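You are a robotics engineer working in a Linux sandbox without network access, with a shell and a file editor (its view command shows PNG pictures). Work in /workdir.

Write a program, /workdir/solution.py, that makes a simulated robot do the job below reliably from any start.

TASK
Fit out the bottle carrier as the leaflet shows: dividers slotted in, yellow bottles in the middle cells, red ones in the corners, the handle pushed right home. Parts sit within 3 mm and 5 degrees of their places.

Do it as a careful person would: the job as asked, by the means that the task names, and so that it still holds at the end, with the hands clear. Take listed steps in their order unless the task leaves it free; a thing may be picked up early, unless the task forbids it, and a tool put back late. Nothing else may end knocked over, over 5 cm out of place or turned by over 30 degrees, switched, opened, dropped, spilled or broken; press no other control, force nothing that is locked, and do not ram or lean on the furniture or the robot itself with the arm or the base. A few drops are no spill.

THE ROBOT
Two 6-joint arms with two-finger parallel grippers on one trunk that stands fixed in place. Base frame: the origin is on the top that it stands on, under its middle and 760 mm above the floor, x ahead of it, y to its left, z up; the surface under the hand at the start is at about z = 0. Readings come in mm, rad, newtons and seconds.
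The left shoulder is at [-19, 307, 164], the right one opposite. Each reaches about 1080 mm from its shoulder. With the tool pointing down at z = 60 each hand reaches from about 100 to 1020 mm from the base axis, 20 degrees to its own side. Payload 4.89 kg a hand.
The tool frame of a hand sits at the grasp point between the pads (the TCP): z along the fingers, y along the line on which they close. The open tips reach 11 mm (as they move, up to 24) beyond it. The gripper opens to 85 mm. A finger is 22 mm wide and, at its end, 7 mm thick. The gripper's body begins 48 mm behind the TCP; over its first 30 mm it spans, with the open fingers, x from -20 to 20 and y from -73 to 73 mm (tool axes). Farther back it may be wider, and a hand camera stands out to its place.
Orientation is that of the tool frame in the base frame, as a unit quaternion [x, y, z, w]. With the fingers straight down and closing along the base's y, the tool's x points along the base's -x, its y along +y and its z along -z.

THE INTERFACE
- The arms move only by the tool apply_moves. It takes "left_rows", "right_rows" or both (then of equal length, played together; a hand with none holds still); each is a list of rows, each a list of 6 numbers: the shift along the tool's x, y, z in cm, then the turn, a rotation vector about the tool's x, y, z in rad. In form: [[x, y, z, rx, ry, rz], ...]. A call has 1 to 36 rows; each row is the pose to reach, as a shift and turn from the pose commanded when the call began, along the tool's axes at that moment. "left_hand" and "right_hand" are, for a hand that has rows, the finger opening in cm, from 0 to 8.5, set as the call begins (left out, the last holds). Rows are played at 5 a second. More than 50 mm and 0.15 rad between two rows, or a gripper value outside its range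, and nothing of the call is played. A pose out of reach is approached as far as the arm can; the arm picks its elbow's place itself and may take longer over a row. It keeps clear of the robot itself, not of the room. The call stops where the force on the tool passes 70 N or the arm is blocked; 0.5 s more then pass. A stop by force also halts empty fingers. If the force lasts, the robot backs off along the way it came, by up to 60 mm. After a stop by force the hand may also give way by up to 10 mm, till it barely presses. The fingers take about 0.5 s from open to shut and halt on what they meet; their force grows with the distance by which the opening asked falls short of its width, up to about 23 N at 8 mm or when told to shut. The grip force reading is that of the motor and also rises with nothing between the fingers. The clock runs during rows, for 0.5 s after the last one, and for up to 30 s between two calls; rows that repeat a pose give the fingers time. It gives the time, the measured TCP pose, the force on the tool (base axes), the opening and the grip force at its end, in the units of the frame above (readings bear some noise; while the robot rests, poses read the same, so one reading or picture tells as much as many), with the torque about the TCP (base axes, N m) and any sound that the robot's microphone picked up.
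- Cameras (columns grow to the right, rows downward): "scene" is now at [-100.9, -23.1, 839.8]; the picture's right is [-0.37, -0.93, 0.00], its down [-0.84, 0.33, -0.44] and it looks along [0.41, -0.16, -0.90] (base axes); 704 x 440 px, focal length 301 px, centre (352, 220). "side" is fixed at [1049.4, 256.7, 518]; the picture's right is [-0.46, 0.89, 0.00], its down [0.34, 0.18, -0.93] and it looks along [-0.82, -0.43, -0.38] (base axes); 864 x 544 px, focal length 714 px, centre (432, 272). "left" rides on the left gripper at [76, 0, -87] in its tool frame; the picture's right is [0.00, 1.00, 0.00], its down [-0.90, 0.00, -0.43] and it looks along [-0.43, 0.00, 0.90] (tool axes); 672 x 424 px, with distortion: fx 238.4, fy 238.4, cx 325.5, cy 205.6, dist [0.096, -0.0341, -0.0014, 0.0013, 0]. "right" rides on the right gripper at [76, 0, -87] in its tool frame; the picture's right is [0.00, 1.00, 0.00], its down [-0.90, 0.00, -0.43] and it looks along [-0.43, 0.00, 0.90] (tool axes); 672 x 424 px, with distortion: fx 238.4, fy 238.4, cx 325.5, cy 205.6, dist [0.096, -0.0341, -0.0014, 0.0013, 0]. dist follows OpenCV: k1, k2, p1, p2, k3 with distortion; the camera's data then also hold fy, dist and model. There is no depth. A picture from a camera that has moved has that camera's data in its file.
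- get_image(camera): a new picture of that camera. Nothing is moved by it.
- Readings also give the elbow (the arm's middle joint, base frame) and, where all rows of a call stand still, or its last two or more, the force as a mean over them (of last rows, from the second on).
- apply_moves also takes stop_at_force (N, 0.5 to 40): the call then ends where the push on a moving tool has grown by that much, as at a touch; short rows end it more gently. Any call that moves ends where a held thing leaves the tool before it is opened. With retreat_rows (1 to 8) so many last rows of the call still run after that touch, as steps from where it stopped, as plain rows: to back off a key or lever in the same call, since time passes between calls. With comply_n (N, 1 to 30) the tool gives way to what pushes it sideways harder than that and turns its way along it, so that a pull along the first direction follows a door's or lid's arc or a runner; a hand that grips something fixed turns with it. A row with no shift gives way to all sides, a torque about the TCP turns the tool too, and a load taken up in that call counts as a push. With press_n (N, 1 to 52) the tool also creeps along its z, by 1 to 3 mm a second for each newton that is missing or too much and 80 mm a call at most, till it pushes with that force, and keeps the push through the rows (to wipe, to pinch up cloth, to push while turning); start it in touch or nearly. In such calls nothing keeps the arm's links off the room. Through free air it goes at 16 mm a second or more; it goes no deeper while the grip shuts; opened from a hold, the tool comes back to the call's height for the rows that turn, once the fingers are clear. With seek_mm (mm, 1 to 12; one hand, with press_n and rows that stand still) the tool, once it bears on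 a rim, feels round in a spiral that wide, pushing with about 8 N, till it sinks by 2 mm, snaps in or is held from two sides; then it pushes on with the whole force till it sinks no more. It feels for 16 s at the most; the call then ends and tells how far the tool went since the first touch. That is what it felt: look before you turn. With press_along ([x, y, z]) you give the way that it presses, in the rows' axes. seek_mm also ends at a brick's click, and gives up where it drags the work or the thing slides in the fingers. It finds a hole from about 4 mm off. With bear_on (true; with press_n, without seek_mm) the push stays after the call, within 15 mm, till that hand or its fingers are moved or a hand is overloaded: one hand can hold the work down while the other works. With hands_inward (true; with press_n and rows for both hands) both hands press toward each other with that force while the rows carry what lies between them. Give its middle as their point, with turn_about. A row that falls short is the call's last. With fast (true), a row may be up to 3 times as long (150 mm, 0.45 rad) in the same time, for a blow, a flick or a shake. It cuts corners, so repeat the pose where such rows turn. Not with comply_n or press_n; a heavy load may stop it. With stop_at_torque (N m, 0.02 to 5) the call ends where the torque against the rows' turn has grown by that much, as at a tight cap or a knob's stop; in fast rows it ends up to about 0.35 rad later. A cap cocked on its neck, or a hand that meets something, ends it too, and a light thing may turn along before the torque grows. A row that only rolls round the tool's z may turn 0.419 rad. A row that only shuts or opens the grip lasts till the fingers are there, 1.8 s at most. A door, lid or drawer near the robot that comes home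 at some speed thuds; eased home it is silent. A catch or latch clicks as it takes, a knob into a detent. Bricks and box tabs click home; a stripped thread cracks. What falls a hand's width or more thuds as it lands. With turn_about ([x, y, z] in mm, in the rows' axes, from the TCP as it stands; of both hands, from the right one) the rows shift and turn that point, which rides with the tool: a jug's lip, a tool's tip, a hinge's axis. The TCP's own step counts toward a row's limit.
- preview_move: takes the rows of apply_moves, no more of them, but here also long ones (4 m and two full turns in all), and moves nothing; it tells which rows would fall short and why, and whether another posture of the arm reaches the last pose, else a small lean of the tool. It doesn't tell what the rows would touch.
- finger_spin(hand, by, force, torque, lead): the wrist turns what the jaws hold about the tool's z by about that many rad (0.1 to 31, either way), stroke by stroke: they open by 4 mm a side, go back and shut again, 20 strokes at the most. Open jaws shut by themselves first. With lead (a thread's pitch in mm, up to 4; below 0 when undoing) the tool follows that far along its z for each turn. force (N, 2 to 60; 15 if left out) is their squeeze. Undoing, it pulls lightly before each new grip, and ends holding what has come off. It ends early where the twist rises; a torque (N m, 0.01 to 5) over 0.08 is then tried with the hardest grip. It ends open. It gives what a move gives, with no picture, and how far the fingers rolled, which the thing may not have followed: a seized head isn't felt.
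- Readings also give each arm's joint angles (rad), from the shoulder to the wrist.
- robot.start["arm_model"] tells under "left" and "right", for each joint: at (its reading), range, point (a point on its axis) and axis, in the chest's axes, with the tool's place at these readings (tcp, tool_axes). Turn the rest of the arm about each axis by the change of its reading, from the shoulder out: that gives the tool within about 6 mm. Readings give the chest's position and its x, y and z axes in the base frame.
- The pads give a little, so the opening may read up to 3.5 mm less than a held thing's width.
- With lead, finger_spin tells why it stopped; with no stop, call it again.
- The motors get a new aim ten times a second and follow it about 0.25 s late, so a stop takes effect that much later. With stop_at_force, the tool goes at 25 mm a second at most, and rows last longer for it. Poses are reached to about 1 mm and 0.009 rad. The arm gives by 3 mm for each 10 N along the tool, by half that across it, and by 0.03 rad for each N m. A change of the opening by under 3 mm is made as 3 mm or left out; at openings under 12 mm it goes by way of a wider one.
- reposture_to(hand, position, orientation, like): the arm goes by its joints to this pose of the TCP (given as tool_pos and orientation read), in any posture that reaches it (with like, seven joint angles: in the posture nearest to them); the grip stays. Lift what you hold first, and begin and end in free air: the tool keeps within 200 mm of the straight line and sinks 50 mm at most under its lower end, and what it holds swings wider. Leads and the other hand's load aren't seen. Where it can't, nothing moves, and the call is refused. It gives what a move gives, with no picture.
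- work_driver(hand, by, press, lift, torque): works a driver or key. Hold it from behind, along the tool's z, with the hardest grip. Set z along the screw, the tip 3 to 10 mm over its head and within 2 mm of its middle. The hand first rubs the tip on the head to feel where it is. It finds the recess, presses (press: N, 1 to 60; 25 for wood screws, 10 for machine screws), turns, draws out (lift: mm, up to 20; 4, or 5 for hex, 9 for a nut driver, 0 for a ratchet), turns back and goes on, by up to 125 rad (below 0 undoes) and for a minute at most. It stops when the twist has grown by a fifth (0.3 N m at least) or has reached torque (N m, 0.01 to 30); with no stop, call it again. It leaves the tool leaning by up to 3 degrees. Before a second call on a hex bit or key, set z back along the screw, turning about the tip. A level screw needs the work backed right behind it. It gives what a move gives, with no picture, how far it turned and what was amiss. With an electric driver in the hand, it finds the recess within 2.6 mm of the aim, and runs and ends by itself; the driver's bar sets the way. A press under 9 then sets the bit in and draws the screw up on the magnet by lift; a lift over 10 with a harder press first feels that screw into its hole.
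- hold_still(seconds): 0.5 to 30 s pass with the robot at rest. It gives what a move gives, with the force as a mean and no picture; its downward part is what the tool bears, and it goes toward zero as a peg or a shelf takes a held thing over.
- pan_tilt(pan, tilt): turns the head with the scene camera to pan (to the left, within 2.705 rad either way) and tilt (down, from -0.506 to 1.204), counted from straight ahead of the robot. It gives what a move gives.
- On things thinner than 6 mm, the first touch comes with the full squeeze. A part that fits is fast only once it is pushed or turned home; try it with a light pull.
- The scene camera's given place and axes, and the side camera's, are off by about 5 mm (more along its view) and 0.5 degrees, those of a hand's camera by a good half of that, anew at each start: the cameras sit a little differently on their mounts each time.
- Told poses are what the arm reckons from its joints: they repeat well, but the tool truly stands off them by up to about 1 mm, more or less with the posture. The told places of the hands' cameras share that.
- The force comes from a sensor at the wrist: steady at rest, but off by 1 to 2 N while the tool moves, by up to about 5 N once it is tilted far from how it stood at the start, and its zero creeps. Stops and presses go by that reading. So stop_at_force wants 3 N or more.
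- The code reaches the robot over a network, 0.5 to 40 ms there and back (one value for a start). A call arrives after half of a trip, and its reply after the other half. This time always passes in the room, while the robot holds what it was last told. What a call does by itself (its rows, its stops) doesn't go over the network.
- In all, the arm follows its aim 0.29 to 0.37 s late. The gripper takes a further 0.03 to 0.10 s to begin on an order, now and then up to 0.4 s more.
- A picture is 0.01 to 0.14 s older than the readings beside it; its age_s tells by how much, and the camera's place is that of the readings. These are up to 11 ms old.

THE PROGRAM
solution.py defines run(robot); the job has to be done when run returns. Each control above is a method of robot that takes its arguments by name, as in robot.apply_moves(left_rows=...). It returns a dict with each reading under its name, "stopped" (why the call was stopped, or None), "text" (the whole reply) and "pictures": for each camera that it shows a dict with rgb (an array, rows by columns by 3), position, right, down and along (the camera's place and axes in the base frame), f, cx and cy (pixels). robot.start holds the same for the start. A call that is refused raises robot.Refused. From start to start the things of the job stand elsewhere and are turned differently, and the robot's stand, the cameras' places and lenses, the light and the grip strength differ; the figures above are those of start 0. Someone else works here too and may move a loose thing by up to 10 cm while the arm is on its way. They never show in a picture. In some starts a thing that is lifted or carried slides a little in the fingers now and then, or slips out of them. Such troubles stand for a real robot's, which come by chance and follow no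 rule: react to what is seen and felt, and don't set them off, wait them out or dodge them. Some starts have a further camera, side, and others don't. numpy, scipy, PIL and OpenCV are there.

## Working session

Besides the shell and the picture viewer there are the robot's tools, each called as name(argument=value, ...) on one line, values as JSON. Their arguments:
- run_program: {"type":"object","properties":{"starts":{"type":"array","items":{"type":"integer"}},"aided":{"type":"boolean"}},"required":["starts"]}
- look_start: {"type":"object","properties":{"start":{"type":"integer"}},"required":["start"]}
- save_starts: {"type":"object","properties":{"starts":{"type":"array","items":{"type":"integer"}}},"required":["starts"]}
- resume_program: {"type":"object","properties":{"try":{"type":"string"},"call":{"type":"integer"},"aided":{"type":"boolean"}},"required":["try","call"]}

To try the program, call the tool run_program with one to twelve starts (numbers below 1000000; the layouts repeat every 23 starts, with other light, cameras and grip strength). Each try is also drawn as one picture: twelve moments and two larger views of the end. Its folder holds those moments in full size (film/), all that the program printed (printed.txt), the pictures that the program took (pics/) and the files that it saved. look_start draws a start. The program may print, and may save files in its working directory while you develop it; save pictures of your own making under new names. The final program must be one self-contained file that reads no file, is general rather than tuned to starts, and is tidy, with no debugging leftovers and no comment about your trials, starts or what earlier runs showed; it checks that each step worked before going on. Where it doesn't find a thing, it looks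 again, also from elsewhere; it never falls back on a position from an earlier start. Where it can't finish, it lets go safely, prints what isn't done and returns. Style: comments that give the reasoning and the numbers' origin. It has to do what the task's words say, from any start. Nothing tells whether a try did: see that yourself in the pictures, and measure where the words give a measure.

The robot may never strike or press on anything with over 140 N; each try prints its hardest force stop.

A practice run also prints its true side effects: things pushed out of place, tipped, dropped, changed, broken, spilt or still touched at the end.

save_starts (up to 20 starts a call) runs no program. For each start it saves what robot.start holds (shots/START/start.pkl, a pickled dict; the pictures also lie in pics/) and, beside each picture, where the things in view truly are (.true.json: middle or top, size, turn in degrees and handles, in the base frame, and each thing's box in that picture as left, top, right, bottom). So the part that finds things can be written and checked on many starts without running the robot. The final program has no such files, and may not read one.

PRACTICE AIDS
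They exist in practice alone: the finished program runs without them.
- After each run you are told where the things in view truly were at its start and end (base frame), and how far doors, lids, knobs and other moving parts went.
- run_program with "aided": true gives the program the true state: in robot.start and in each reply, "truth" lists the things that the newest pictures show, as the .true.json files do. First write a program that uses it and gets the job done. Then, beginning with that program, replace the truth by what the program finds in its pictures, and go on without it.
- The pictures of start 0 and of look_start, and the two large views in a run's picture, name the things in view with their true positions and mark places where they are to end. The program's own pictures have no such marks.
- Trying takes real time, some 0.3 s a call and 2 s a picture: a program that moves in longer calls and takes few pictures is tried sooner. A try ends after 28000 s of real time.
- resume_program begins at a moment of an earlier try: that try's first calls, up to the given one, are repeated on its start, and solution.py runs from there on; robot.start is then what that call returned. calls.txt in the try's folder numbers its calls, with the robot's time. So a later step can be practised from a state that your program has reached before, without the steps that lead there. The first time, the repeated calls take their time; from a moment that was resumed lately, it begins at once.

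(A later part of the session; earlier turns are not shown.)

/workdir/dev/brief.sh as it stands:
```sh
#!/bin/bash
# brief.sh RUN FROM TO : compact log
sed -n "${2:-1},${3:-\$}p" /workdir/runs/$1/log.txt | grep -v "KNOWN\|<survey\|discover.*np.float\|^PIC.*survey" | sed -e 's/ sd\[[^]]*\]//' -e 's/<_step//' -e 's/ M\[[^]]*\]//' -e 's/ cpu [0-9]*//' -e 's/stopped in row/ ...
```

```bash
cd /workdir; for r in 018_start0 018_start29; do n=$(grep -n "STEP ('handle'" runs/$r/log.txt | cut -d: -f1); dev/brief.sh $r $n | grep -v "n0 \[\|Traceback\|File\|\^\^" | head -52 | cut -c1-130; done
```

```text
=== STEP ('handle',None) [-117.0,0.0,199.0]
CHOSE handle [166.0,164.0,31.0] 6.5 ('left',[-12.0,0.0,158.0],'lean',10.0)
  r t509.1 n23 f p[398.9,-285.9,730.7] F[-1.4,-0.8,1.5] w45.9 travel<park<travel 
  l t513.1 n17 f p[165.6,126.1,267.1] F[0.8,0.4,1.2] w40.0 travel<take 
PIC 079_review left review<take
   f handle s0.94 n124 [0.0,0.1,-0.1,-0.1] ERR[-0.1,0.7,0.2] tilt 90/90.0 refit
   f handle s0.94 n124 [0.0,0.2,-0.1,-0.1] ERR[-0.1,0.9,0.3] tilt 90/90.0 refit
  l t521.4 n10 f8.0 p[166.4,126.3,97.9] F[0.0,0.1,0.7] w40.0 take 
PIC 080_review left review<take
   f handle s0.85 n118 [0.3,-0.1,0.1,0.0] ERR[0.2,0.6,0.3] tilt 90/90.0 refit
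   f handle s0.84 n120 [0.3,-1.1,0.1,0.0] ERR[0.2,-0.4,0.3] tilt 90/90.0 refit
  l t525.1 n8 f8.0 p[165.9,126.7,42.6] F[0.3,0.5,1.1] w40.0 take 
  l t526.9 n4 f p[165.9,126.7,42.5] F[0.7,0.5,0.6] w15.5 grip<shut<take 
  l t528.9 n7 f p[165.6,126.9,82.8] F[-0.1,0.8,0.5] w15.5 take 
  l t531.3 n9 f p[166.6,126.6,262.6] F[0.7,0.2,-0.1] w15.5 take 
  l t534.1 n11 f p[227.1,-214.1,293.7] F[0.7,0.8,0.3] w15.5 travel<carry<arrive 
PIC 081_sight left sight<arrive
   f handle s0.76 n102 [-0.4,1.0,-1.0,-0.0,0.1,-0.0] ERR[1.0,-0.4,1.0] tilt 90/90.1 measure_load
   f handle s0.78 n103 [-1.5,1.1,-0.7,-0.0,0.4,-0.0] ERR[1.0,-1.5,1.0] tilt 90/90.3 measure_load
   f carrier s0.83 n189 [-0.2,0.6,-0.4,-0.0] ERR[0.7,1.0,0.4] tilt 0/0.0 dyaw 0.2 refit
   f carrier s0.83 n187 [-0.2,0.9,-0.2,0.0] ERR[0.6,1.3,0.6] tilt 0/0.0 dyaw 0.2 refit
  l t543.1 n11 f6 p[225.8,-393.8,261.4] F[0.1,0.6,0.6] w15.5 leg<advance 
PIC 082_sight left sight<leg<advance
   f handle s0.74 n104 [-0.2,-0.2,0.0,-0.0,0.2,-0.0] ERR[0.5,-0.2,0.8] tilt 90/90.3 measure_load
   f handle s0.73 n104 [-0.9,-0.2,0.3,-0.0,0.3,-0.0] ERR[0.5,-1.0,0.7] tilt 90/90.4 measure_load
  l t546.7 n8 f6 p[226.5,-393.8,210.2] F[0.9,0.0,0.9] w15.5 leg<advance 
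PIC 083_sight left sight<leg<advance
   f handle s0.69 n103 [-0.2,0.1,0.0,0.0,-0.2,0.0] ERR[1.3,-0.4,0.5] tilt 90/90.1 measure_load
   f handle s0.73 n104 [-1.1,0.1,0.3,0.0,0.0,0.0] ERR[1.3,-1.3,0.5] tilt 90/90.3 measure_load
  l t549.6 n7 f6 p[225.8,-358.3,209.9] F[0.7,0.3,0.7] w15.5 leg<advance 
PIC 084_sight left sight<leg<advance
   f handle s0.72 n104 [-0.2,0.0,-0.1,0.0,0.5,0.0] ERR[0.6,-1.1,0.7] tilt 90/90.6 measure_load
   f handle s0.73 n104 [-1.3,-0.0,0.2,0.0,0.8,0.0] ERR[0.6,-2.2,0.7] tilt 90/90.8 measure_load
  l t555.8 n9 f6 p[225.5,-240.7,210.3] F[0.0,-0.4,3.1] w15.5 leg<advance 
PIC 085_sight left sight<leg<advance
   f handle s0.84 n89 [-0.1,0.1,-0.2,0.0,0.6,0.0] ERR[0.4,-0.7,0.4] tilt 90/90.7 measure_load
   f handle s0.90 n89 [-1.0,0.1,0.1,0.0,0.9,0.0] ERR[0.4,-1.5,0.5] tilt 90/91.0 measure_load
   f carrier s0.83 n129 [-0.2,-0.3,0.0,0.1] ERR[0.5,0.7,0.4] tilt 0/0.0 dyaw 0.3 refit
   f carrier s0.86 n130 [-0.2,-0.5,-0.1,0.1] ERR[0.5,0.5,0.3] tilt 0/0.0 dyaw 0.3 refit
  l t557.7 n4 f p[225.5,-240.8,209.2] F[0.7,0.1,0.6] w40.3 grip<release 
  l t559.5 n6 f p[225.8,-241.0,268.2] F[0.5,0.4,0.5] w40.3 rise 
  l t563.3 n16 f p[226.4,-130.2,300.1] F[0.4,0.6,0.7] w40.3 travel<push_home<settle 
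PIC 086_push_home left push_home<settle
  l t567.1 n16 f p[225.6,-130.2,300.1] F[0.4,0.4,0.3] w40.3 travel<push_home<settle 
PIC 087_push_home left push_home<settle
   f carrier s0.84 n374 [0.2,0.1,0.0,-0.1] ERR[0.7,0.8,0.5] tilt 0/0.0 dyaw 0.2 refit
   f carrier s0.84 n375 [0.2,0.1,0.0,-0.1] ERR[0.7,0.8,0.5] tilt 0/0.0 dyaw 0.2 refit
   f handle s0.46 n223 [2.9,0.6,0.1,0.1,0.0] ERR[0.7,-44.2,0.5] tilt 90/90.1 push_home
   f handle s0.65 n256 [-1.9,0.5,0.2,-0.3,-0.0] ERR[0.5,0.7,0.6] tilt 90/89.7 push_home
   f handle s0.51 n271 [18.5,0.6,0.2,-0.0,0.0] ERR[0.5,20.3,0.6] tilt 90/90.0 push_home
   f handle s0.45 n287 [12.4,0.4,0.1,0.2,-0.1] ERR[0.4,62.4,0.9] tilt 90/90.2 push_home
CHOSE handle [227.0,-203.0,200.0] 11.9 ('left',[-12.0,0.0,48.0],'lean',0.0)
=== STEP ('handle',None) [-117.0,0.0,199.0]
CHOSE handle [149.0,164.0,31.0] 5.2 ('left',[-12.0,0.0,158.0],'lean',10.0)
  r t593.4 n17 f p[401.5,-286.4,729.1] F[-2.0,1.1,1.2] w46.0 travel<park<travel 
  l t597.4 n17 f p[148.7,126.6,266.5] F[0.2,-0.1,0.5] w40.0 travel<take 
PIC 083_review left review<take
   f handle s0.91 n122 [0.3,0.2,-0.2,-0.1] ERR[0.5,-0.6,0.2] tilt 90/90.0 refit
   f handle s0.91 n122 [0.4,0.5,-0.1,-0.1] ERR[0.6,-0.2,0.3] tilt 90/90.0 refit
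  l t605.8 n10 f8.0 p[148.7,126.8,97.1] F[0.0,0.1,0.5] w40.0 take 
PIC 084_review left review<take
   f handle s0.82 n118 [-0.0,-0.1,0.1,0.1] ERR[0.5,-0.7,0.3] tilt 90/90.0 refit
   f handle s0.81 n118 [-0.0,-1.0,0.0,0.1] ERR[0.5,-1.6,0.2] tilt 90/90.0 refit
  l t609.6 n8 f8.0 p[148.2,127.1,42.8] F[-0.3,-0.1,0.6] w40.0 take 
  l t611.4 n4 f p[148.2,127.1,42.7] F[-0.2,-0.1,0.4] w15.6 grip<shut<take 
  l t613.5 n7 f p[148.8,127.4,83.0] F[-0.2,0.2,-0.4] w15.6 take 
  l t615.9 n9 f p[148.5,127.1,262.1] F[-0.2,0.6,-0.3] w15.6 take 
  l t618.8 n11 f p[226.6,-216.2,292.7] F[-0.6,0.7,-0.2] w15.6 travel<carry<arrive 
PIC 085_sight left sight<arrive
   f handle s0.74 n105 [-0.4,0.5,-0.6,-0.0,0.2,0.0] ERR[0.3,-0.5,1.0] tilt 90/90.2 measure_load
   f handle s0.81 n107 [-1.8,0.5,-0.3,-0.0,0.5,0.0] ERR[0.3,-1.9,1.1] tilt 90/90.5 measure_load
   f carrier s0.66 n128 [0.8,1.4,-0.4,0.5] ERR[-0.6,0.2,-0.3] tilt 0/0.0 dyaw 0.5 refit
   f carrier s0.80 n130 [1.7,2.4,0.0,-0.0] ERR[0.3,1.2,0.2] tilt 0/0.0 dyaw 0.0 refit
  l t627.8 n11 f6 p[228.3,-392.4,262.5] F[-0.5,0.4,0.0] w15.6 leg<advance 
PIC 086_sight left sight<leg<advance
   f handle s0.76 n108 [-0.2,-0.1,-0.1,-0.0,-0.1,-0.0] ERR[0.6,-2.4,0.7] tilt 90/90.0 measure_load
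   f handle s0.79 n108 [-0.8,-0.1,0.1,-0.0,0.1,-0.0] ERR[0.6,-3.0,0.7] tilt 90/90.1 measure_load
  l t631.5 n8 f6 p[228.3,-393.4,210.4] F[-0.4,0.3,0.6] w15.6 leg<advance 
PIC 087_sight left sight<leg<advance
   f handle s0.82 n108 [-0.1,0.1,0.1,-0.0,0.1,-0.0] ERR[0.7,-2.6,0.5] tilt 90/90.0 measure_load
   f handle s0.79 n107 [-1.0,0.1,0.5,-0.0,0.2,0.0] ERR[0.7,-3.4,0.5] tilt 90/90.2 measure_load
  l t634.5 n7 f6 p[228.0,-357.3,210.4] F[-0.5,-0.3,1.3] w15.6 leg<advance 
PIC 088_sight left sight<leg<advance
   f handle s0.81 n109 [-0.1,0.0,0.2,-0.0,0.4,-0.0] ERR[0.6,-2.5,0.7] tilt 90/90.7 measure_load
   f handle s0.80 n109 [-0.9,0.0,0.6,-0.0,0.5,-0.0] ERR[0.5,-3.3,0.6] tilt 90/90.8 measure_load
  l t640.8 n9 f6 p[227.8,-241.1,210.7] F[-0.6,-1.4,3.6] w15.6 leg<advance 
PIC 089_sight left sight<leg<advance
   f handle s0.83 n91 [-0.2,0.2,-0.5,-0.0,0.7,-0.0] ERR[0.9,-2.6,1.4] tilt 90/90.5 measure_load
   f handle s0.81 n92 [-0.8,0.2,-0.4,-0.0,0.9,-0.0] ERR[0.9,-3.2,1.5] tilt 90/90.7 measure_load
   f carrier s0.67 n147 [0.0,-0.4,0.7,-0.1] ERR[0.4,0.8,0.8] tilt 0/0.0 dyaw -0.1 refit
   f carrier s0.66 n146 [0.1,-0.6,0.5,-0.2] ERR[0.4,0.5,0.7] tilt 0/0.0 dyaw -0.2 refit
  l t642.7 n4 f p[227.9,-240.5,209.8] F[-0.3,0.3,0.8] w40.0 grip<release 
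  l t644.5 n6 f p[227.9,-240.4,267.5] F[-0.2,0.1,0.3] w40.4 rise 
  l t648.4 n16 f p[225.8,-131.1,300.7] F[-0.6,-0.3,0.6] w40.0 travel<push_home<settle 
PIC 090_push_home left push_home<settle
  l t652.3 n16 f p[225.6,-131.0,300.7] F[0.2,0.0,0.6] w40.0 travel<push_home<settle 
PIC 091_push_home left push_home<settle
   f carrier s0.72 n372 [-0.1,0.1,-0.7,-0.0] ERR[0.3,0.9,0.2] tilt 0/0.0 dyaw -0.1 refit
   f carrier s0.72 n372 [-0.1,0.1,-0.7,-0.0] ERR[0.2,0.9,0.2] tilt 0/0.0 dyaw -0.1 refit
   f handle s0.48 n239 [-0.9,0.0,0.1,-1.0,0.2] ERR[0.2,-42.3,0.8] tilt 89/89.0 push_home
   f handle s0.69 n277 [-2.8,-0.0,0.3,-2.2,-0.0] ERR[0.1,-0.3,0.1] tilt 89/87.8 push_home
   f handle s0.54 n283 [18.3,0.2,0.2,-0.8,0.2] ERR[0.1,18.5,-0.4] tilt 89/89.2 push_home
   f handle s0.41 n286 [15.0,0.1,0.1,-0.7,0.2] ERR[0.0,57.9,-0.9] tilt 89/89.3 push_home
CHOSE handle [225.0,-203.0,199.0] 11.4 ('left',[-12.0,0.0,48.0],'lean',2.0)
```

```bash
cd /workdir; n=$(grep -n "STEP ('bottle', 'red') \[-66.0, -33" runs/018_start29/log.txt | cut -d: -f1); m=$(grep -n "STEP ('handle'" runs/018_start29/log.txt | cut -d: -f1); dev/brief.sh 018_start29 $n $m | cut -c1-130
```

```text
=== STEP ('bottle','red') [-66.0,-33.0,8.0]
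CHOSE bottle [437.0,-365.0,27.0] 6.9 ('right',[-7.0,-1.0,49.0],'lean',32.0)
  r t496.1 n11 f p[424.9,-332.9,268.7] F[-0.7,0.2,0.6] w68.0 travel<take<stand_up 
PIC 071_review right review<take<stand_up
   f bottle s0.65 n124 [-0.2,-0.5,-0.1,-0.4] ERR[0.6,-0.1,-0.7] tilt 90/90.0 refit
   f bottle s0.68 n124 [-0.2,-0.7,-0.2,-0.3] ERR[0.5,-0.4,-0.9] tilt 90/90.0 refit
  r t504.9 n10 f8.0 p[425.3,-333.9,89.7] F[-0.5,-0.2,0.9] w68.0 take<stand_up<pick 
PIC 072_review right review<take<stand_up
   f bottle s0.53 n90 [-0.4,-1.2,0.0,-0.2] ERR[0.2,-1.3,-0.7] tilt 90/90.0 refit
   f bottle s0.52 n90 [0.3,-2.7,-0.9,-0.0] ERR[0.9,-2.8,-1.6] tilt 90/90.0 refit
      discover bottle 1 None
      discover bottle 1 None
      discover fallen bottle 1 (0.46,90,[437.1,-368.1,27.3])
      discover fallen bottle 1 None
  r t510.5 n8 f8.0 p[424.9,-335.1,34.3] F[-1.5,-0.5,0.9] w68.0 take<stand_up<pick 
  r t512.3 n4 f p[424.9,-335.1,34.4] F[-1.7,-0.6,1.4] w56.0 grip<shut<take 
  r t514.4 n7 f p[425.3,-334.7,74.2] F[-0.8,-0.5,-3.4] w56.0 take<stand_up<pick 
  r t517.0 n10 f p[425.4,-335.0,272.5] F[-0.8,-0.6,-3.5] w56.0 take<stand_up<pick 
  r t522.5 n24 f p[423.7,-340.5,287.8] F[-2.0,0.6,-3.1] w56.0 travel<carry<set_down 
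PIC 073_set_down right set_down<stand_up<pick
   f bottle s0.65 n69 [0.1,0.2,0.4,-0.0,-0.4,0.0] ERR[0.1,-1.4,2.0] tilt 1/0.4 measure_load
   f bottle s0.73 n69 [-0.1,0.4,1.4,0.0,0.2,-0.1] ERR[0.5,-0.1,1.7] tilt 1/0.3 measure_load
  r t532.6 n11 f8.0 p[423.6,-340.8,74.1] F[-1.6,0.1,-3.0] w56.0 set_down<stand_up<pick 
PIC 074_set_down right set_down<stand_up<pick
   f bottle s0.62 n70 [-0.0,0.2,0.0,0.0,-0.5,-0.0] ERR[0.1,0.3,2.0] tilt 1/0.6 measure_load
   f bottle s0.59 n69 [-0.4,0.2,1.7,0.0,0.7,-0.0] ERR[1.3,2.3,1.4] tilt 1/0.7 measure_load
  r t535.3 n7 f8.0 p[423.8,-340.6,51.9] F[-2.0,-0.2,-2.5] w56.0 set_down<stand_up<pick row 6: TOUCH
  r t536.9 n4 f p[423.8,-340.6,51.9] F[-1.5,0.1,1.0] w81.2 grip<release<set_down 
  r t539.0 n7 f p[397.4,-385.5,82.3] F[-1.9,0.5,0.1] w81.2 set_down<stand_up<pick 
  r t541.8 n11 f p[397.2,-385.3,268.0] F[-1.8,0.2,0.6] w81.2 rise<set_down<stand_up 
CHOSE bottle [427.0,-333.0,85.0] 12.0 ('right',[0.0,0.0,163.0],'lean',0.0)
  r t549.8 n34 f p[427.4,-333.0,268.4] F[-0.5,0.2,1.2] w52.0 travel<take 
PIC 075_review right review<take
   f bottle s0.61 n136 [-0.8,-1.5,-0.2] ERR[-0.4,0.3,1.5] tilt 0/0.0 refit
   f bottle s0.64 n136 [-1.1,-1.8,-0.0] ERR[-0.7,0.0,1.7] tilt 0/0.0 refit
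  r t553.3 n8 f8.0 p[426.3,-335.0,220.1] F[-1.0,-0.4,1.0] w52.0 take 
PIC 076_review right review<take
   f bottle s0.55 n164 [-0.4,-0.2,-0.2] ERR[-0.8,0.1,1.3] tilt 0/0.0 refit
   f bottle s0.55 n164 [-0.5,-0.3,-0.1] ERR[-0.9,0.0,1.4] tilt 0/0.0 refit
  r t557.2 n8 f8.0 p[425.8,-335.1,164.7] F[-1.1,-0.2,0.8] w52.0 take 
  r t558.8 n4 f p[425.7,-335.1,165.0] F[-1.7,-0.4,1.9] w26.4 grip<shut<take 
  r t560.9 n7 f p[426.4,-334.8,204.2] F[-0.5,-0.2,-3.6] w26.4 take 
  r t563.5 n10 f p[425.8,-334.7,401.1] F[-1.0,0.2,-4.0] w26.4 take 
  r t566.6 n12 f p[190.6,-55.1,401.4] F[-0.7,-0.3,-3.5] w26.4 travel<carry<arrive 
PIC 077_sight right sight<arrive
   f bottle s0.57 n151 [0.0,-0.1,0.7,-0.1,-0.1,-0.0] ERR[-1.3,0.3,1.2] tilt 0/0.4 measure_load
   f bottle s0.58 n148 [-0.9,-0.1,2.2,-0.0,0.2,0.0] ERR[-1.1,0.8,-0.3] tilt 0/0.2 measure_load
   f carrier s0.78 n385 [-0.6,0.3,-0.6,0.0] ERR[-1.5,0.2,0.1] tilt 0/0.0 dyaw 0.1 refit
   f carrier s0.79 n384 [-0.7,0.4,-0.4,0.0] ERR[-1.6,0.3,0.3] tilt 0/0.0 dyaw 0.1 refit
  r t573.3 n9 f6 p[190.3,-55.0,276.2] F[-0.8,-0.2,-2.8] w26.4 leg<advance 
PIC 078_sight right sight<leg<advance
   f bottle s0.64 n150 [-0.1,0.1,0.8,-0.1,0.0,-0.0] ERR[-1.6,-0.3,0.2] tilt 0/0.2 measure_load
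   f bottle s0.65 n148 [-0.8,0.1,1.5,-0.1,0.2,0.0] ERR[-1.5,0.1,-0.4] tilt 0/0.4 measure_load
   f carrier s0.74 n281 [0.1,-0.4,0.1,0.0] ERR[-1.4,-0.2,0.2] tilt 0/0.0 dyaw 0.1 refit
   f carrier s0.75 n281 [0.1,-1.2,0.1,0.0] ERR[-1.5,-1.1,0.3] tilt 0/0.0 dyaw 0.1 refit
  r t575.6 n7 f6 p[190.4,-51.8,277.9] F[0.0,-0.4,-3.5] w26.4 leg<advance 
PIC 079_sight right sight<leg<advance
   f bottle s0.61 n150 [-0.3,0.1,0.4,-0.1,0.0,-0.0] ERR[-1.6,0.2,0.5] tilt 0/0.3 measure_load
   f bottle s0.64 n148 [-0.9,0.1,1.0,-0.1,0.3,0.0] ERR[-1.4,0.5,-0.1] tilt 0/0.5 measure_load
   f carrier s0.74 n277 [0.1,-0.2,0.0,0.0] ERR[-1.4,-0.5,0.2] tilt 0/0.0 dyaw 0.1 refit
   f carrier s0.74 n277 [0.0,-0.5,0.1,0.0] ERR[-1.4,-0.7,0.3] tilt 0/0.0 dyaw 0.1 refit
  r t579.2 n8 f6 p[190.4,-51.8,230.2] F[-1.1,0.0,-3.2] w26.4 leg<advance 
PIC 080_sight right sight<leg<advance
   f bottle s0.68 n139 [-0.0,-0.1,0.2,0.1,0.3,0.0] ERR[-1.5,-1.2,-0.4] tilt 0/0.5 measure_load
   f bottle s0.62 n137 [-0.5,-0.1,0.6,0.1,0.7,-0.0] ERR[-1.6,-1.2,-0.8] tilt 0/1.0 measure_load
   f carrier s0.70 n260 [-0.2,-0.3,-0.2,-0.1] ERR[-1.6,-0.7,-0.0] tilt 0/0.0 dyaw 0.0 refit
   f carrier s0.70 n262 [-0.3,-0.5,-0.1,-0.1] ERR[-1.6,-0.9,0.1] tilt 0/0.0 dyaw 0.0 refit
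  r t583.2 n8 f12 p[189.8,-52.0,173.1] F[-0.7,-0.3,-2.6] w26.4 leg<advance 
  r t584.6 n8 f8.0 p[190.0,-51.8,173.1] F[-0.7,-0.3,-1.4] w26.4 leg<advance row 4: TOUCH
PIC 081_sight right sight<leg<advance
   f bottle s0.48 n109 [-0.3,-0.1,0.2,0.1,0.6,-0.0] ERR[-1.5,-1.0,-0.8] tilt 0/0.6 measure_load
   f bottle s0.57 n121 [2.8,-0.2,-5.9,0.1,-1.7,0.0] ERR[-1.4,-1.1,5.4] tilt 0/1.8 measure_load
   f carrier s0.61 n215 [0.4,-0.2,-0.1,0.0] ERR[-1.2,-1.0,-0.1] tilt 0/0.0 dyaw 0.1 refit
   f carrier s0.62 n215 [0.4,-0.5,0.0,0.0] ERR[-1.2,-1.3,0.0] tilt 0/0.0 dyaw 0.1 refit
  r t586.5 n4 f p[190.0,-51.8,173.0] F[-0.6,-0.3,0.9] w46.0 grip<release 
  r t588.6 n7 f p[190.0,-52.0,267.8] F[-1.0,-0.2,0.7] w46.0 rise 
PIC 082_shows right shows<settle
   f carrier s0.68 n317 [-0.2,-0.2,0.2,-0.0] ERR[-1.4,-1.2,0.1] tilt 0/0.0 dyaw 0.0 refit
   f carrier s0.70 n315 [-0.2,-0.4,0.3,-0.0] ERR[-1.4,-1.4,0.3] tilt 0/0.0 dyaw 0.0 refit
   f bottle s0.58 n130 [0.7,0.2,-0.1] ERR[-1.6,-1.0,-0.4] tilt 0/0.0 shows
SETTLED True
=== STEP ('handle',None) [-117.0,0.0,199.0]
```

```bash
cd /workdir; wc -l src/*; ls dev runs; cat src/a_geometry.py src/b_parts.py src/c_arm.py
```

```text
  117 src/a_geometry.py
   72 src/b_parts.py
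  155 src/c_arm.py
  195 src/d_motion.py
  305 src/e_vision.py
  126 src/f_finding.py
  182 src/g_scene.py
  122 src/h_ways.py
  347 src/i_job.py
 1621 total
dev:
base0.py
brief.sh
build.py
dbg.py
exp1.py
exp2.py
exp3.py
fake.py
fakerun.py
geo.py
lib.py
m.png
m2.png
reach.py
resume.py
show.py
state.py
sub.py
survey.py
t_bot.py
t_cal.py
t_cal2.py
t_cal3.py
t_cal4.py
t_dims.py
t_disc.py
t_find.py
t_hand.py
t_head.py
t_lie.py
t_lie2.py
t_mask.py
t_out.py
t_rod.py
t_strip.py
t_thr.py
tail.py
truth.py
v.py
v2.py
x_reach.py
x_short.py

runs:
002_start1
004_start9
005_start9
006_start12
007_start12
008_start12
009_start12
010_start12
011_start12
012_start12
013_start0
013_start2
013_start7
013_start8
014_start0
014_start2
014_start7
014_start8
015_start0
015_start15
015_start6
015_start8
016_start0
017_start0
018_start0
018_start21
018_start29
018_start3
018_start38
from collections import namedtuple
from functools import cached_property, lru_cache, partial
from itertools import combinations_with_replacement, islice

import cv2
import numpy as np
from scipy.spatial import ConvexHull
from scipy.spatial.distance import cdist
from scipy.spatial.transform import Rotation

# ------------------------------------------------------------------ poses
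# A pose is a 4 x 4 matrix in mm; angles are in degrees unless they are rotation vectors.

X, Y, Z = np.eye(3)


def unit(v):
    v = np.asarray(v, float)
    return v / np.maximum(np.linalg.norm(v, axis=-1, keepdims=True), 1e-12)


def cross(a, b):
    return np.array([a[1] * b[2] - a[2] * b[1], a[2] * b[0] - a[0] * b[2], a[0] * b[1] - a[1] * b[0]])


def pose(position=(0, 0, 0), axes=np.eye(3)):
    T = np.eye(4)
    T[:3, :3], T[:3, 3] = axes, position
    return T


def shift(x=0.0, y=0.0, z=0.0):
    return pose((x, y, z))


def rotation(vector):
    return cv2.Rodrigues(np.array(vector, float))[0]


def rotation_vector(R):
    return Rotation.from_matrix(R[:3, :3]).as_rotvec()


def turn(axis, degrees):
    return pose(axes=rotation(unit(axis) * np.radians(degrees)))


def inverse(T):
    return pose(-T[:3, :3].T @ T[:3, 3], T[:3, :3].T)


def place(T, points):
    return np.asarray(points, float) @ T[:3, :3].T + T[:3, 3]


def heading(v):
    return np.degrees(np.arctan2(v[1], v[0]))


def angle_between(a, b):
    return np.degrees(np.arccos(np.clip(unit(a) @ unit(b), -1, 1)))


def gap(A, B):
    """How far apart two poses are: (mm, degrees)."""
    return np.linalg.norm(A[:3, 3] - B[:3, 3]), np.degrees(np.linalg.norm(rotation_vector(A[:3, :3].T @ B[:3, :3])))


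def hand_down(position, yaw=0.0, lean=0.0, roll=0.0):
    """Fingers down. At yaw 0 they close along y and the camera is on the -x side; lean > 0 lifts the camera."""
    return pose(position) @ turn(Z, yaw) @ turn(Y, 180 + lean) @ turn(X, roll)


# ------------------------------------------------------------------ shapes


class Solid:
    """A convex body, as its face planes (n . p + d <= 0 inside) and its corners."""

    def __init__(self, corners):
        hull = ConvexHull(corners)
        self.corners = np.asarray(corners, float)[hull.vertices]
        self.planes = np.unique(hull.equations.round(6) + 0.0, axis=0)
        # Planes that only touch its edges and corners make distances nearly exact there, too.
        normals = self.planes[:, :3]
        if len(normals) <= 10:
            sums = np.array([sum(some) for count in (2, 3) for some in combinations_with_replacement(normals, count)])
            normals = np.unique(unit(sums[np.linalg.norm(sums, axis=1) > 0.1]).round(6) + 0.0, axis=0)
        self.bounds = np.c_[normals, -(normals @ self.corners.T).max(1)]
        self.middle = (self.corners.min(0) + self.corners.max(0)) / 2
        self.radius = np.linalg.norm(self.corners - self.middle, axis=1).max()

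    def distance(self, points):
        """Never more than the true distance; below zero inside."""
        return (points @ self.bounds[:, :3].T + self.bounds[:, 3]).max(-1)

    def hides(self, eye, points, skin):
        """Which points lie behind this body, grown by skin, as seen from the eye."""
        rays = points - eye
        start = self.planes[:, :3] @ eye + self.planes[:, 3] - skin
        rate = rays @ self.planes[:, :3].T
        rate[np.abs(rate) < 1e-9] = 1e-9
        crossing = -start / rate
        enter = np.where(rate < 0, crossing, 0).max(1)
        leave = np.where(rate > 0, crossing, 1).min(1)
        return np.maximum(enter, 0) < np.minimum(leave, 1)


def box(xs, ys, zs):
    return Solid([(x, y, z) for x in xs for y in ys for z in zs])


def lathe(profile, sides=12):
    """A convex body of revolution about z from (radius, z) pairs; its flats touch the true surface."""
    a = np.arange(sides) * 2 * np.pi / sides
    return Solid([(r / np.cos(np.pi / sides) * c, r / np.cos(np.pi / sides) * s, z)
                  for r, z in profile for c, s in zip(np.cos(a), np.sin(a))])
# ------------------------------------------------------------------ the parts
# All sizes were measured on the parts themselves. Each part's origin is the middle of its foot, its x runs
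# along its length. The handle's origin is its tip, and its z runs towards the knob.

FLOOR = 8.0             # top of the carrier's bottom
WALL_TOP = 82.0
END_INNER, END_OUTER, END_TOP = 96.0, 106.0, 220.0
HALF_INNER, HALF_OUTER = 63.0, 71.0
END_SHAPE = [(71, 0), (71, 82), (22, 179.5), (22, 212), (14, 220)]  # an end board's half width over its height
HOLE_HEIGHT = 199.0
CELL = 66.0             # 60 mm cell + 6 mm divider
SHEET, CHAMFER = 6.0, 2.0
SLOT_WIDTH, SLOT_DEPTH = 7.0, 38.0
SHEET_SIZE = {"long": (191.0, 75.0), "short": (125.0, 92.0)}
SLOTS = {"long": (-CELL / 2, CELL / 2), "short": (0.0,)}
BOTTLE_RADIUS, BOTTLE_HEIGHT, CAP_RADIUS, CAP_FOOT, LIQUID_TOP = 28.0, 165.0, 15.4, 150.0, 108.0
ROD_RADIUS, ROD_LENGTH, KNOB_RADIUS, HANDLE_LENGTH = 8.0, 223.0, 13.0, 242.0
BOARD_TOP = 14.0        # the two boards on which the parts are laid out
CRADLE = 31.0           # height of the handle's axis on its board

# Turned shapes as (radius, z) from bottom to top. Above its filling the bottle's glass hardly shows.
FILLING = [(25, 0), (BOTTLE_RADIUS, 3), (BOTTLE_RADIUS, 86), (24, 97), (19.4, LIQUID_TOP)]
CAP = [(CAP_RADIUS, CAP_FOOT), (CAP_RADIUS, BOTTLE_HEIGHT)]
ROD = [(ROD_RADIUS - 3, 0), (ROD_RADIUS, 3), (ROD_RADIUS, ROD_LENGTH)]
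KNOB = [(KNOB_RADIUS, ROD_LENGTH), (KNOB_RADIUS, HANDLE_LENGTH - 3), (KNOB_RADIUS - 3, HANDLE_LENGTH)]
TURNED = {"bottle": (FILLING, CAP), "handle": (ROD, KNOB)}


def carrier_solids():
    solids = [box((-END_INNER, END_INNER), (-HALF_INNER, HALF_INNER), (0, FLOOR))]
    for s in (-1, 1):
        xs = (s * END_INNER, s * END_OUTER)
        solids.append(box((-END_INNER, END_INNER), (s * HALF_INNER, s * HALF_OUTER), (0, WALL_TOP)))
        solids.append(Solid([(x, t * y, z) for x in xs for t in (-1, 1) for y, z in END_SHAPE[:3]]))
        solids.append(Solid([(x, t * y, z) for x in xs for t in (-1, 1) for y, z in END_SHAPE[2:]]))
    return solids


def leaves(kind):
    """A divider's stretches between its slots, each as the (x, z) of its eight corners, anticlockwise from the foot."""
    length, height = SHEET_SIZE[kind]
    cuts = [-length / 2, *(slot + s * SLOT_WIDTH / 2 for slot in SLOTS[kind] for s in (-1, 1)), length / 2]
    return [[(a + CHAMFER, 0), (b - CHAMFER, 0), (b, CHAMFER), (b, height - CHAMFER), (b - CHAMFER, height),
             (a + CHAMFER, height), (a, height - CHAMFER), (a, CHAMFER)] for a, b in zip(cuts[::2], cuts[1::2])]


def sheet_solids(kind):
    height = SHEET_SIZE[kind][1]
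    web = (0, height - SLOT_DEPTH) if kind == "long" else (SLOT_DEPTH, height - CHAMFER)
    return [*(Solid([(x, s * SHEET / 2, z) for x, z in leaf for s in (-1, 1)]) for leaf in leaves(kind)),
            box((SLOTS[kind][0] - SLOT_WIDTH, SLOTS[kind][-1] + SLOT_WIDTH), (-SHEET / 2, SHEET / 2), web)]


SOLIDS = {
    "carrier": carrier_solids(),
    "long": sheet_solids("long"),
    "short": sheet_solids("short"),
    "bottle": [lathe([(28, 0), (28, 90), (24, 108), (14, 136)]), lathe([(16, 136), (16, BOTTLE_HEIGHT)])],
    "handle": [lathe(ROD), lathe(KNOB)],
    "mast": [box((-130, 80), (-60, 60), (0, 115)),
             Solid([(x + dx, dy, z) for x, z in ((0, 100), (-110, 900)) for dx in (-25, 25) for dy in (-25, 25)])],
}
# What blocks the view: the same bodies, but of turned parts only a core that leaves their own outline free.
OPAQUE = SOLIDS | {kind: [lathe([(0.94 * r, z) for r, z in shape]) for shape in shapes] for kind, shapes in TURNED.items()}
OPAQUE["mast"] = SOLIDS["mast"][:1]     # only its foot, as the head's camera sits on its top


class Thing:
    """Something that has been located."""

    def __init__(self, kind, where, colour=None):
        self.kind, self.pose, self.colour = kind, where, colour
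# ------------------------------------------------------------------ the arms

HANDS = ("left", "right")
SIDE = {"left": 1, "right": -1}
OTHER = {"left": "right", "right": "left"}


def beads(a, b, radius, spacing):
    """Balls (x, y, z, radius) in a row from a to b."""
    n = max(2, int(np.ceil(np.linalg.norm(np.subtract(b, a)) / spacing)) + 1)
    return np.c_[np.linspace(a, b, n), np.full(n, radius)]


def place_balls(T, balls):
    return np.c_[place(T, balls[:, :3]), balls[:, 3]]


def tip_reach(opening):
    """How far the finger tips reach beyond the TCP: 24 mm shut, 11 mm open."""
    return 24 - 13 * (opening / 85) ** 2.5


def finger_balls(opening):
    """The two finger tips: 22 mm wide, 7 mm thick at the end and 14 mm thick from 6 mm further up."""
    tip, w = tip_reach(opening), opening / 2
    rows = [beads((x, s * (w + 3.5), tip - 3), (x, s * (w + 3.5), tip - 35), 3.5, 6) for s in (-1, 1) for x in (-7.5, 0, 7.5)]
    rows += [beads((0, s * (w + 8), tip - 12), (0, s * (w + 8), tip - 40), 7, 7) for s in (-1, 1)]
    return np.vstack(rows)


def hand_balls(opening):
    """The gripper behind its finger tips, with the camera on +x and the plug housing on -x."""
    tip, w = tip_reach(opening), opening / 2
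    knuckle = np.array([0, 57 + 9 * (opening / 85) ** 0.7, -66 - 22 * opening / 85])
    rows = []
    for s in (-1, 1):
        mirror = np.array([1, s, 1])
        for x in (-7, 7):
            rows.append(beads(mirror * (x, w + 8, tip - 46), mirror * (x, w + 24, tip - 51), 8, 8))
            rows.append(beads(mirror * (1.5 * x, w + 9, tip - 52), mirror * (1.5 * x, 14, -76), 10, 10))
            rows.append(beads(mirror * (x, w + 26, tip - 52), mirror * knuckle + (x, 0, 0), 8, 9))
            rows.append(beads(mirror * (1.8 * x, 4, -62), mirror * (1.8 * x, 14, -62), 9, 10))
        rows.append(beads(mirror * knuckle, mirror * (0, 30, -90), 10, 10))
        rows.append(beads(mirror * (0, 8, -68), mirror * (0, 26, -92), 19, 12))
        rows.append(beads((-46, 6 * s, -95), (-46, 6 * s, -115), 14, 10))
        rows.append(beads((76, 5 * s, -100), (87, 5 * s, -104), 17, 10))
        rows.append(beads((20, 20 * s, -118), (-20, 20 * s, -118), 15, 13))
    rows += [beads((35, 0, -124), (72, 0, -108), 9, 10), beads((0, 0, -135), (0, 0, -200), 39, 16)]
    return np.vstack(rows)


@lru_cache(maxsize=None)
def gripper_balls(opening):
    return np.vstack([finger_balls(opening), hand_balls(opening)])


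def sheet_balls(size):
    return np.vstack([beads((3 - size[0] / 2, 0, z), (size[0] / 2 - 3, 0, z), 3, 9) for z in np.linspace(3, size[1] - 3, 4)])


PART_BALLS = {
    "long": sheet_balls(SHEET_SIZE["long"]),
    "short": sheet_balls(SHEET_SIZE["short"]),
    "bottle": np.vstack([beads((0, 0, 28), (0, 0, 88), 28, 12), beads((0, 0, 120), (0, 0, 150), 16, 10),
                         [(21 * np.cos(a), 21 * np.sin(a), 7, 7) for a in np.arange(12) * np.pi / 6]]),
    "handle": np.vstack([beads((0, 0, 8), (0, 0, ROD_LENGTH), ROD_RADIUS, 10), [(0, 0, 231, KNOB_RADIUS)]]),
}


class Arm:
    """Kinematics of one arm in its usual posture (elbow up, wrist ahead), sized from robot.start["arm_model"]."""

    def __init__(self, hand, model, chest):
        self.side = SIDE[hand]
        points, axes = np.array(model["point"]), np.array(model["axis"])
        self.base = points[0] + chest
        self.range = np.delete(np.array(model["range"]), 2, axis=0)
        across = unit(axes[1])
        self.upper = np.linalg.norm(np.cross(points[3] - points[1], across))
        self.fore = np.linalg.norm(np.cross(points[4] - points[3], across))
        self.shoulder_out, self.fore_out, self.wrist_out = (abs((points[k] - points[0]) @ across) for k in (1, 4, 5))
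        self.wrist = abs((points[6] - points[5]) @ axes[5])
        self.hand = abs((np.array(model["tcp"]) - points[5]) @ axes[6])

    def frame(self, pan):
        """The arm's forward direction and the direction in which its shoulder stands out."""
        h = -self.side * pan
        return np.array([np.cos(h), np.sin(h), 0]), self.side * np.array([np.sin(h), -np.cos(h), 0])

    def joints(self, T, spare=0.4):
        """The six joint angles for this tool pose, or None where it is out of reach or near a joint's end.

        spare scales the margins: plans ask for all of them, so that small corrections later stay within reach."""
        along = T[:3, 2]
        centre = T[:3, 3] - self.hand * along - self.base
        reach = np.hypot(*centre[:2])
        if reach < self.wrist_out + 25 * spare:
            return None
        pan = -self.side * np.arctan2(centre[1], centre[0]) - np.arcsin(self.wrist_out / reach)
        ahead, out = self.frame(pan)
        if abs(along @ out) > 1 - 0.07 * spare:     # up to 20 degrees from the wrist's singular posture
            return None
        link = unit(-self.side * cross(along, out))
        forward, up = (centre - self.wrist * link) @ ahead, centre[2] - self.wrist * link[2]
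        cosine = (forward ** 2 + up ** 2 - self.upper ** 2 - self.fore ** 2) / (2 * self.upper * self.fore)
        if abs(cosine) > 1 - 0.05 * spare:          # up to 18 degrees from a straight or folded elbow
            return None
        elbow = np.arccos(cosine)
        lift = np.arctan2(forward, up) - np.arctan2(self.fore * np.sin(elbow), self.upper + self.fore * cosine)
        pitch = lift + elbow - np.arctan2(link @ ahead, link[2]) + np.pi / 2
        roll = -self.side * np.arctan2(T[:3, 1] @ link, -T[:3, 0] @ link)
        q = np.array([pan, lift, elbow, pitch, np.arccos(along @ out), roll])
        return q if np.all((q > self.range[:, 0] + 0.08 * spare) & (q < self.range[:, 1] - 0.08 * spare)) else None

    def skeleton(self, q):
        """The direction in which the shoulder stands out, the elbow, the forearm's end and the wrist link's direction."""
        ahead, out = self.frame(q[0])
        elbow = self.base + self.upper * (np.sin(q[1]) * ahead + np.cos(q[1]) * Z)
        end = elbow + self.fore * (np.sin(q[1] + q[2]) * ahead + np.cos(q[1] + q[2]) * Z)
        slope = q[1] + q[2] - q[3] + np.pi / 2
        return out, elbow, end, np.sin(slope) * ahead + np.cos(slope) * Z

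    def tool(self, q):
        out, _, end, link = self.skeleton(q)
        along = np.cos(q[4]) * out - self.side * np.sin(q[4]) * cross(out, link)
        y = -self.side * np.sin(q[5]) * link - np.cos(q[5]) * cross(along, link)
        return pose(end + self.wrist_out * out + self.wrist * link + self.hand * along, np.array([cross(y, along), y, along]).T)

    def links(self, q):
        """Balls that cover the arm (radii of a UR5e's housings): foot to elbow, and forearm to wrist."""
        out, elbow, end, link = self.skeleton(q)
        wrist = end + self.wrist_out * out
        inner = [beads(self.base * (1, 1, 0) + 60 * Z, self.base + 15 * Z, 64, 40),
                 beads(self.base, self.base + (self.shoulder_out + 20) * out, 62, 25),
                 beads(self.base + self.shoulder_out * out, elbow + self.shoulder_out * out, 52, 40),
                 beads(elbow + 15 * out, elbow + (self.shoulder_out + 10) * out, 60, 40)]
        outer = [beads(elbow + self.fore_out * out, end + self.fore_out * out, 42, 35),
                 beads(end - 15 * out, wrist, 43, 30), beads(wrist - 15 * link, wrist + self.wrist * link, 43, 30)]
        return np.vstack(inner), np.vstack(outer)


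def clearance(balls, things, beyond=60.0):
    """The least distance from the balls to the things; beyond where all are farther."""
    least = beyond
    for thing in things:
        local = (balls[:, :3] - thing.pose[:3, 3]) @ thing.pose[:3, :3]
        for solid in SOLIDS[thing.kind]:
            near = np.linalg.norm(local - solid.middle, axis=1) - balls[:, 3] - solid.radius < least
            if near.any():
                least = min(least, (solid.distance(local[near]) - balls[near, 3]).min())
    return least


def ball_gap(a, b):
    return (cdist(a[:, :3], b[:, :3]) - a[:, None, 3] - b[None, :, 3]).min()
```

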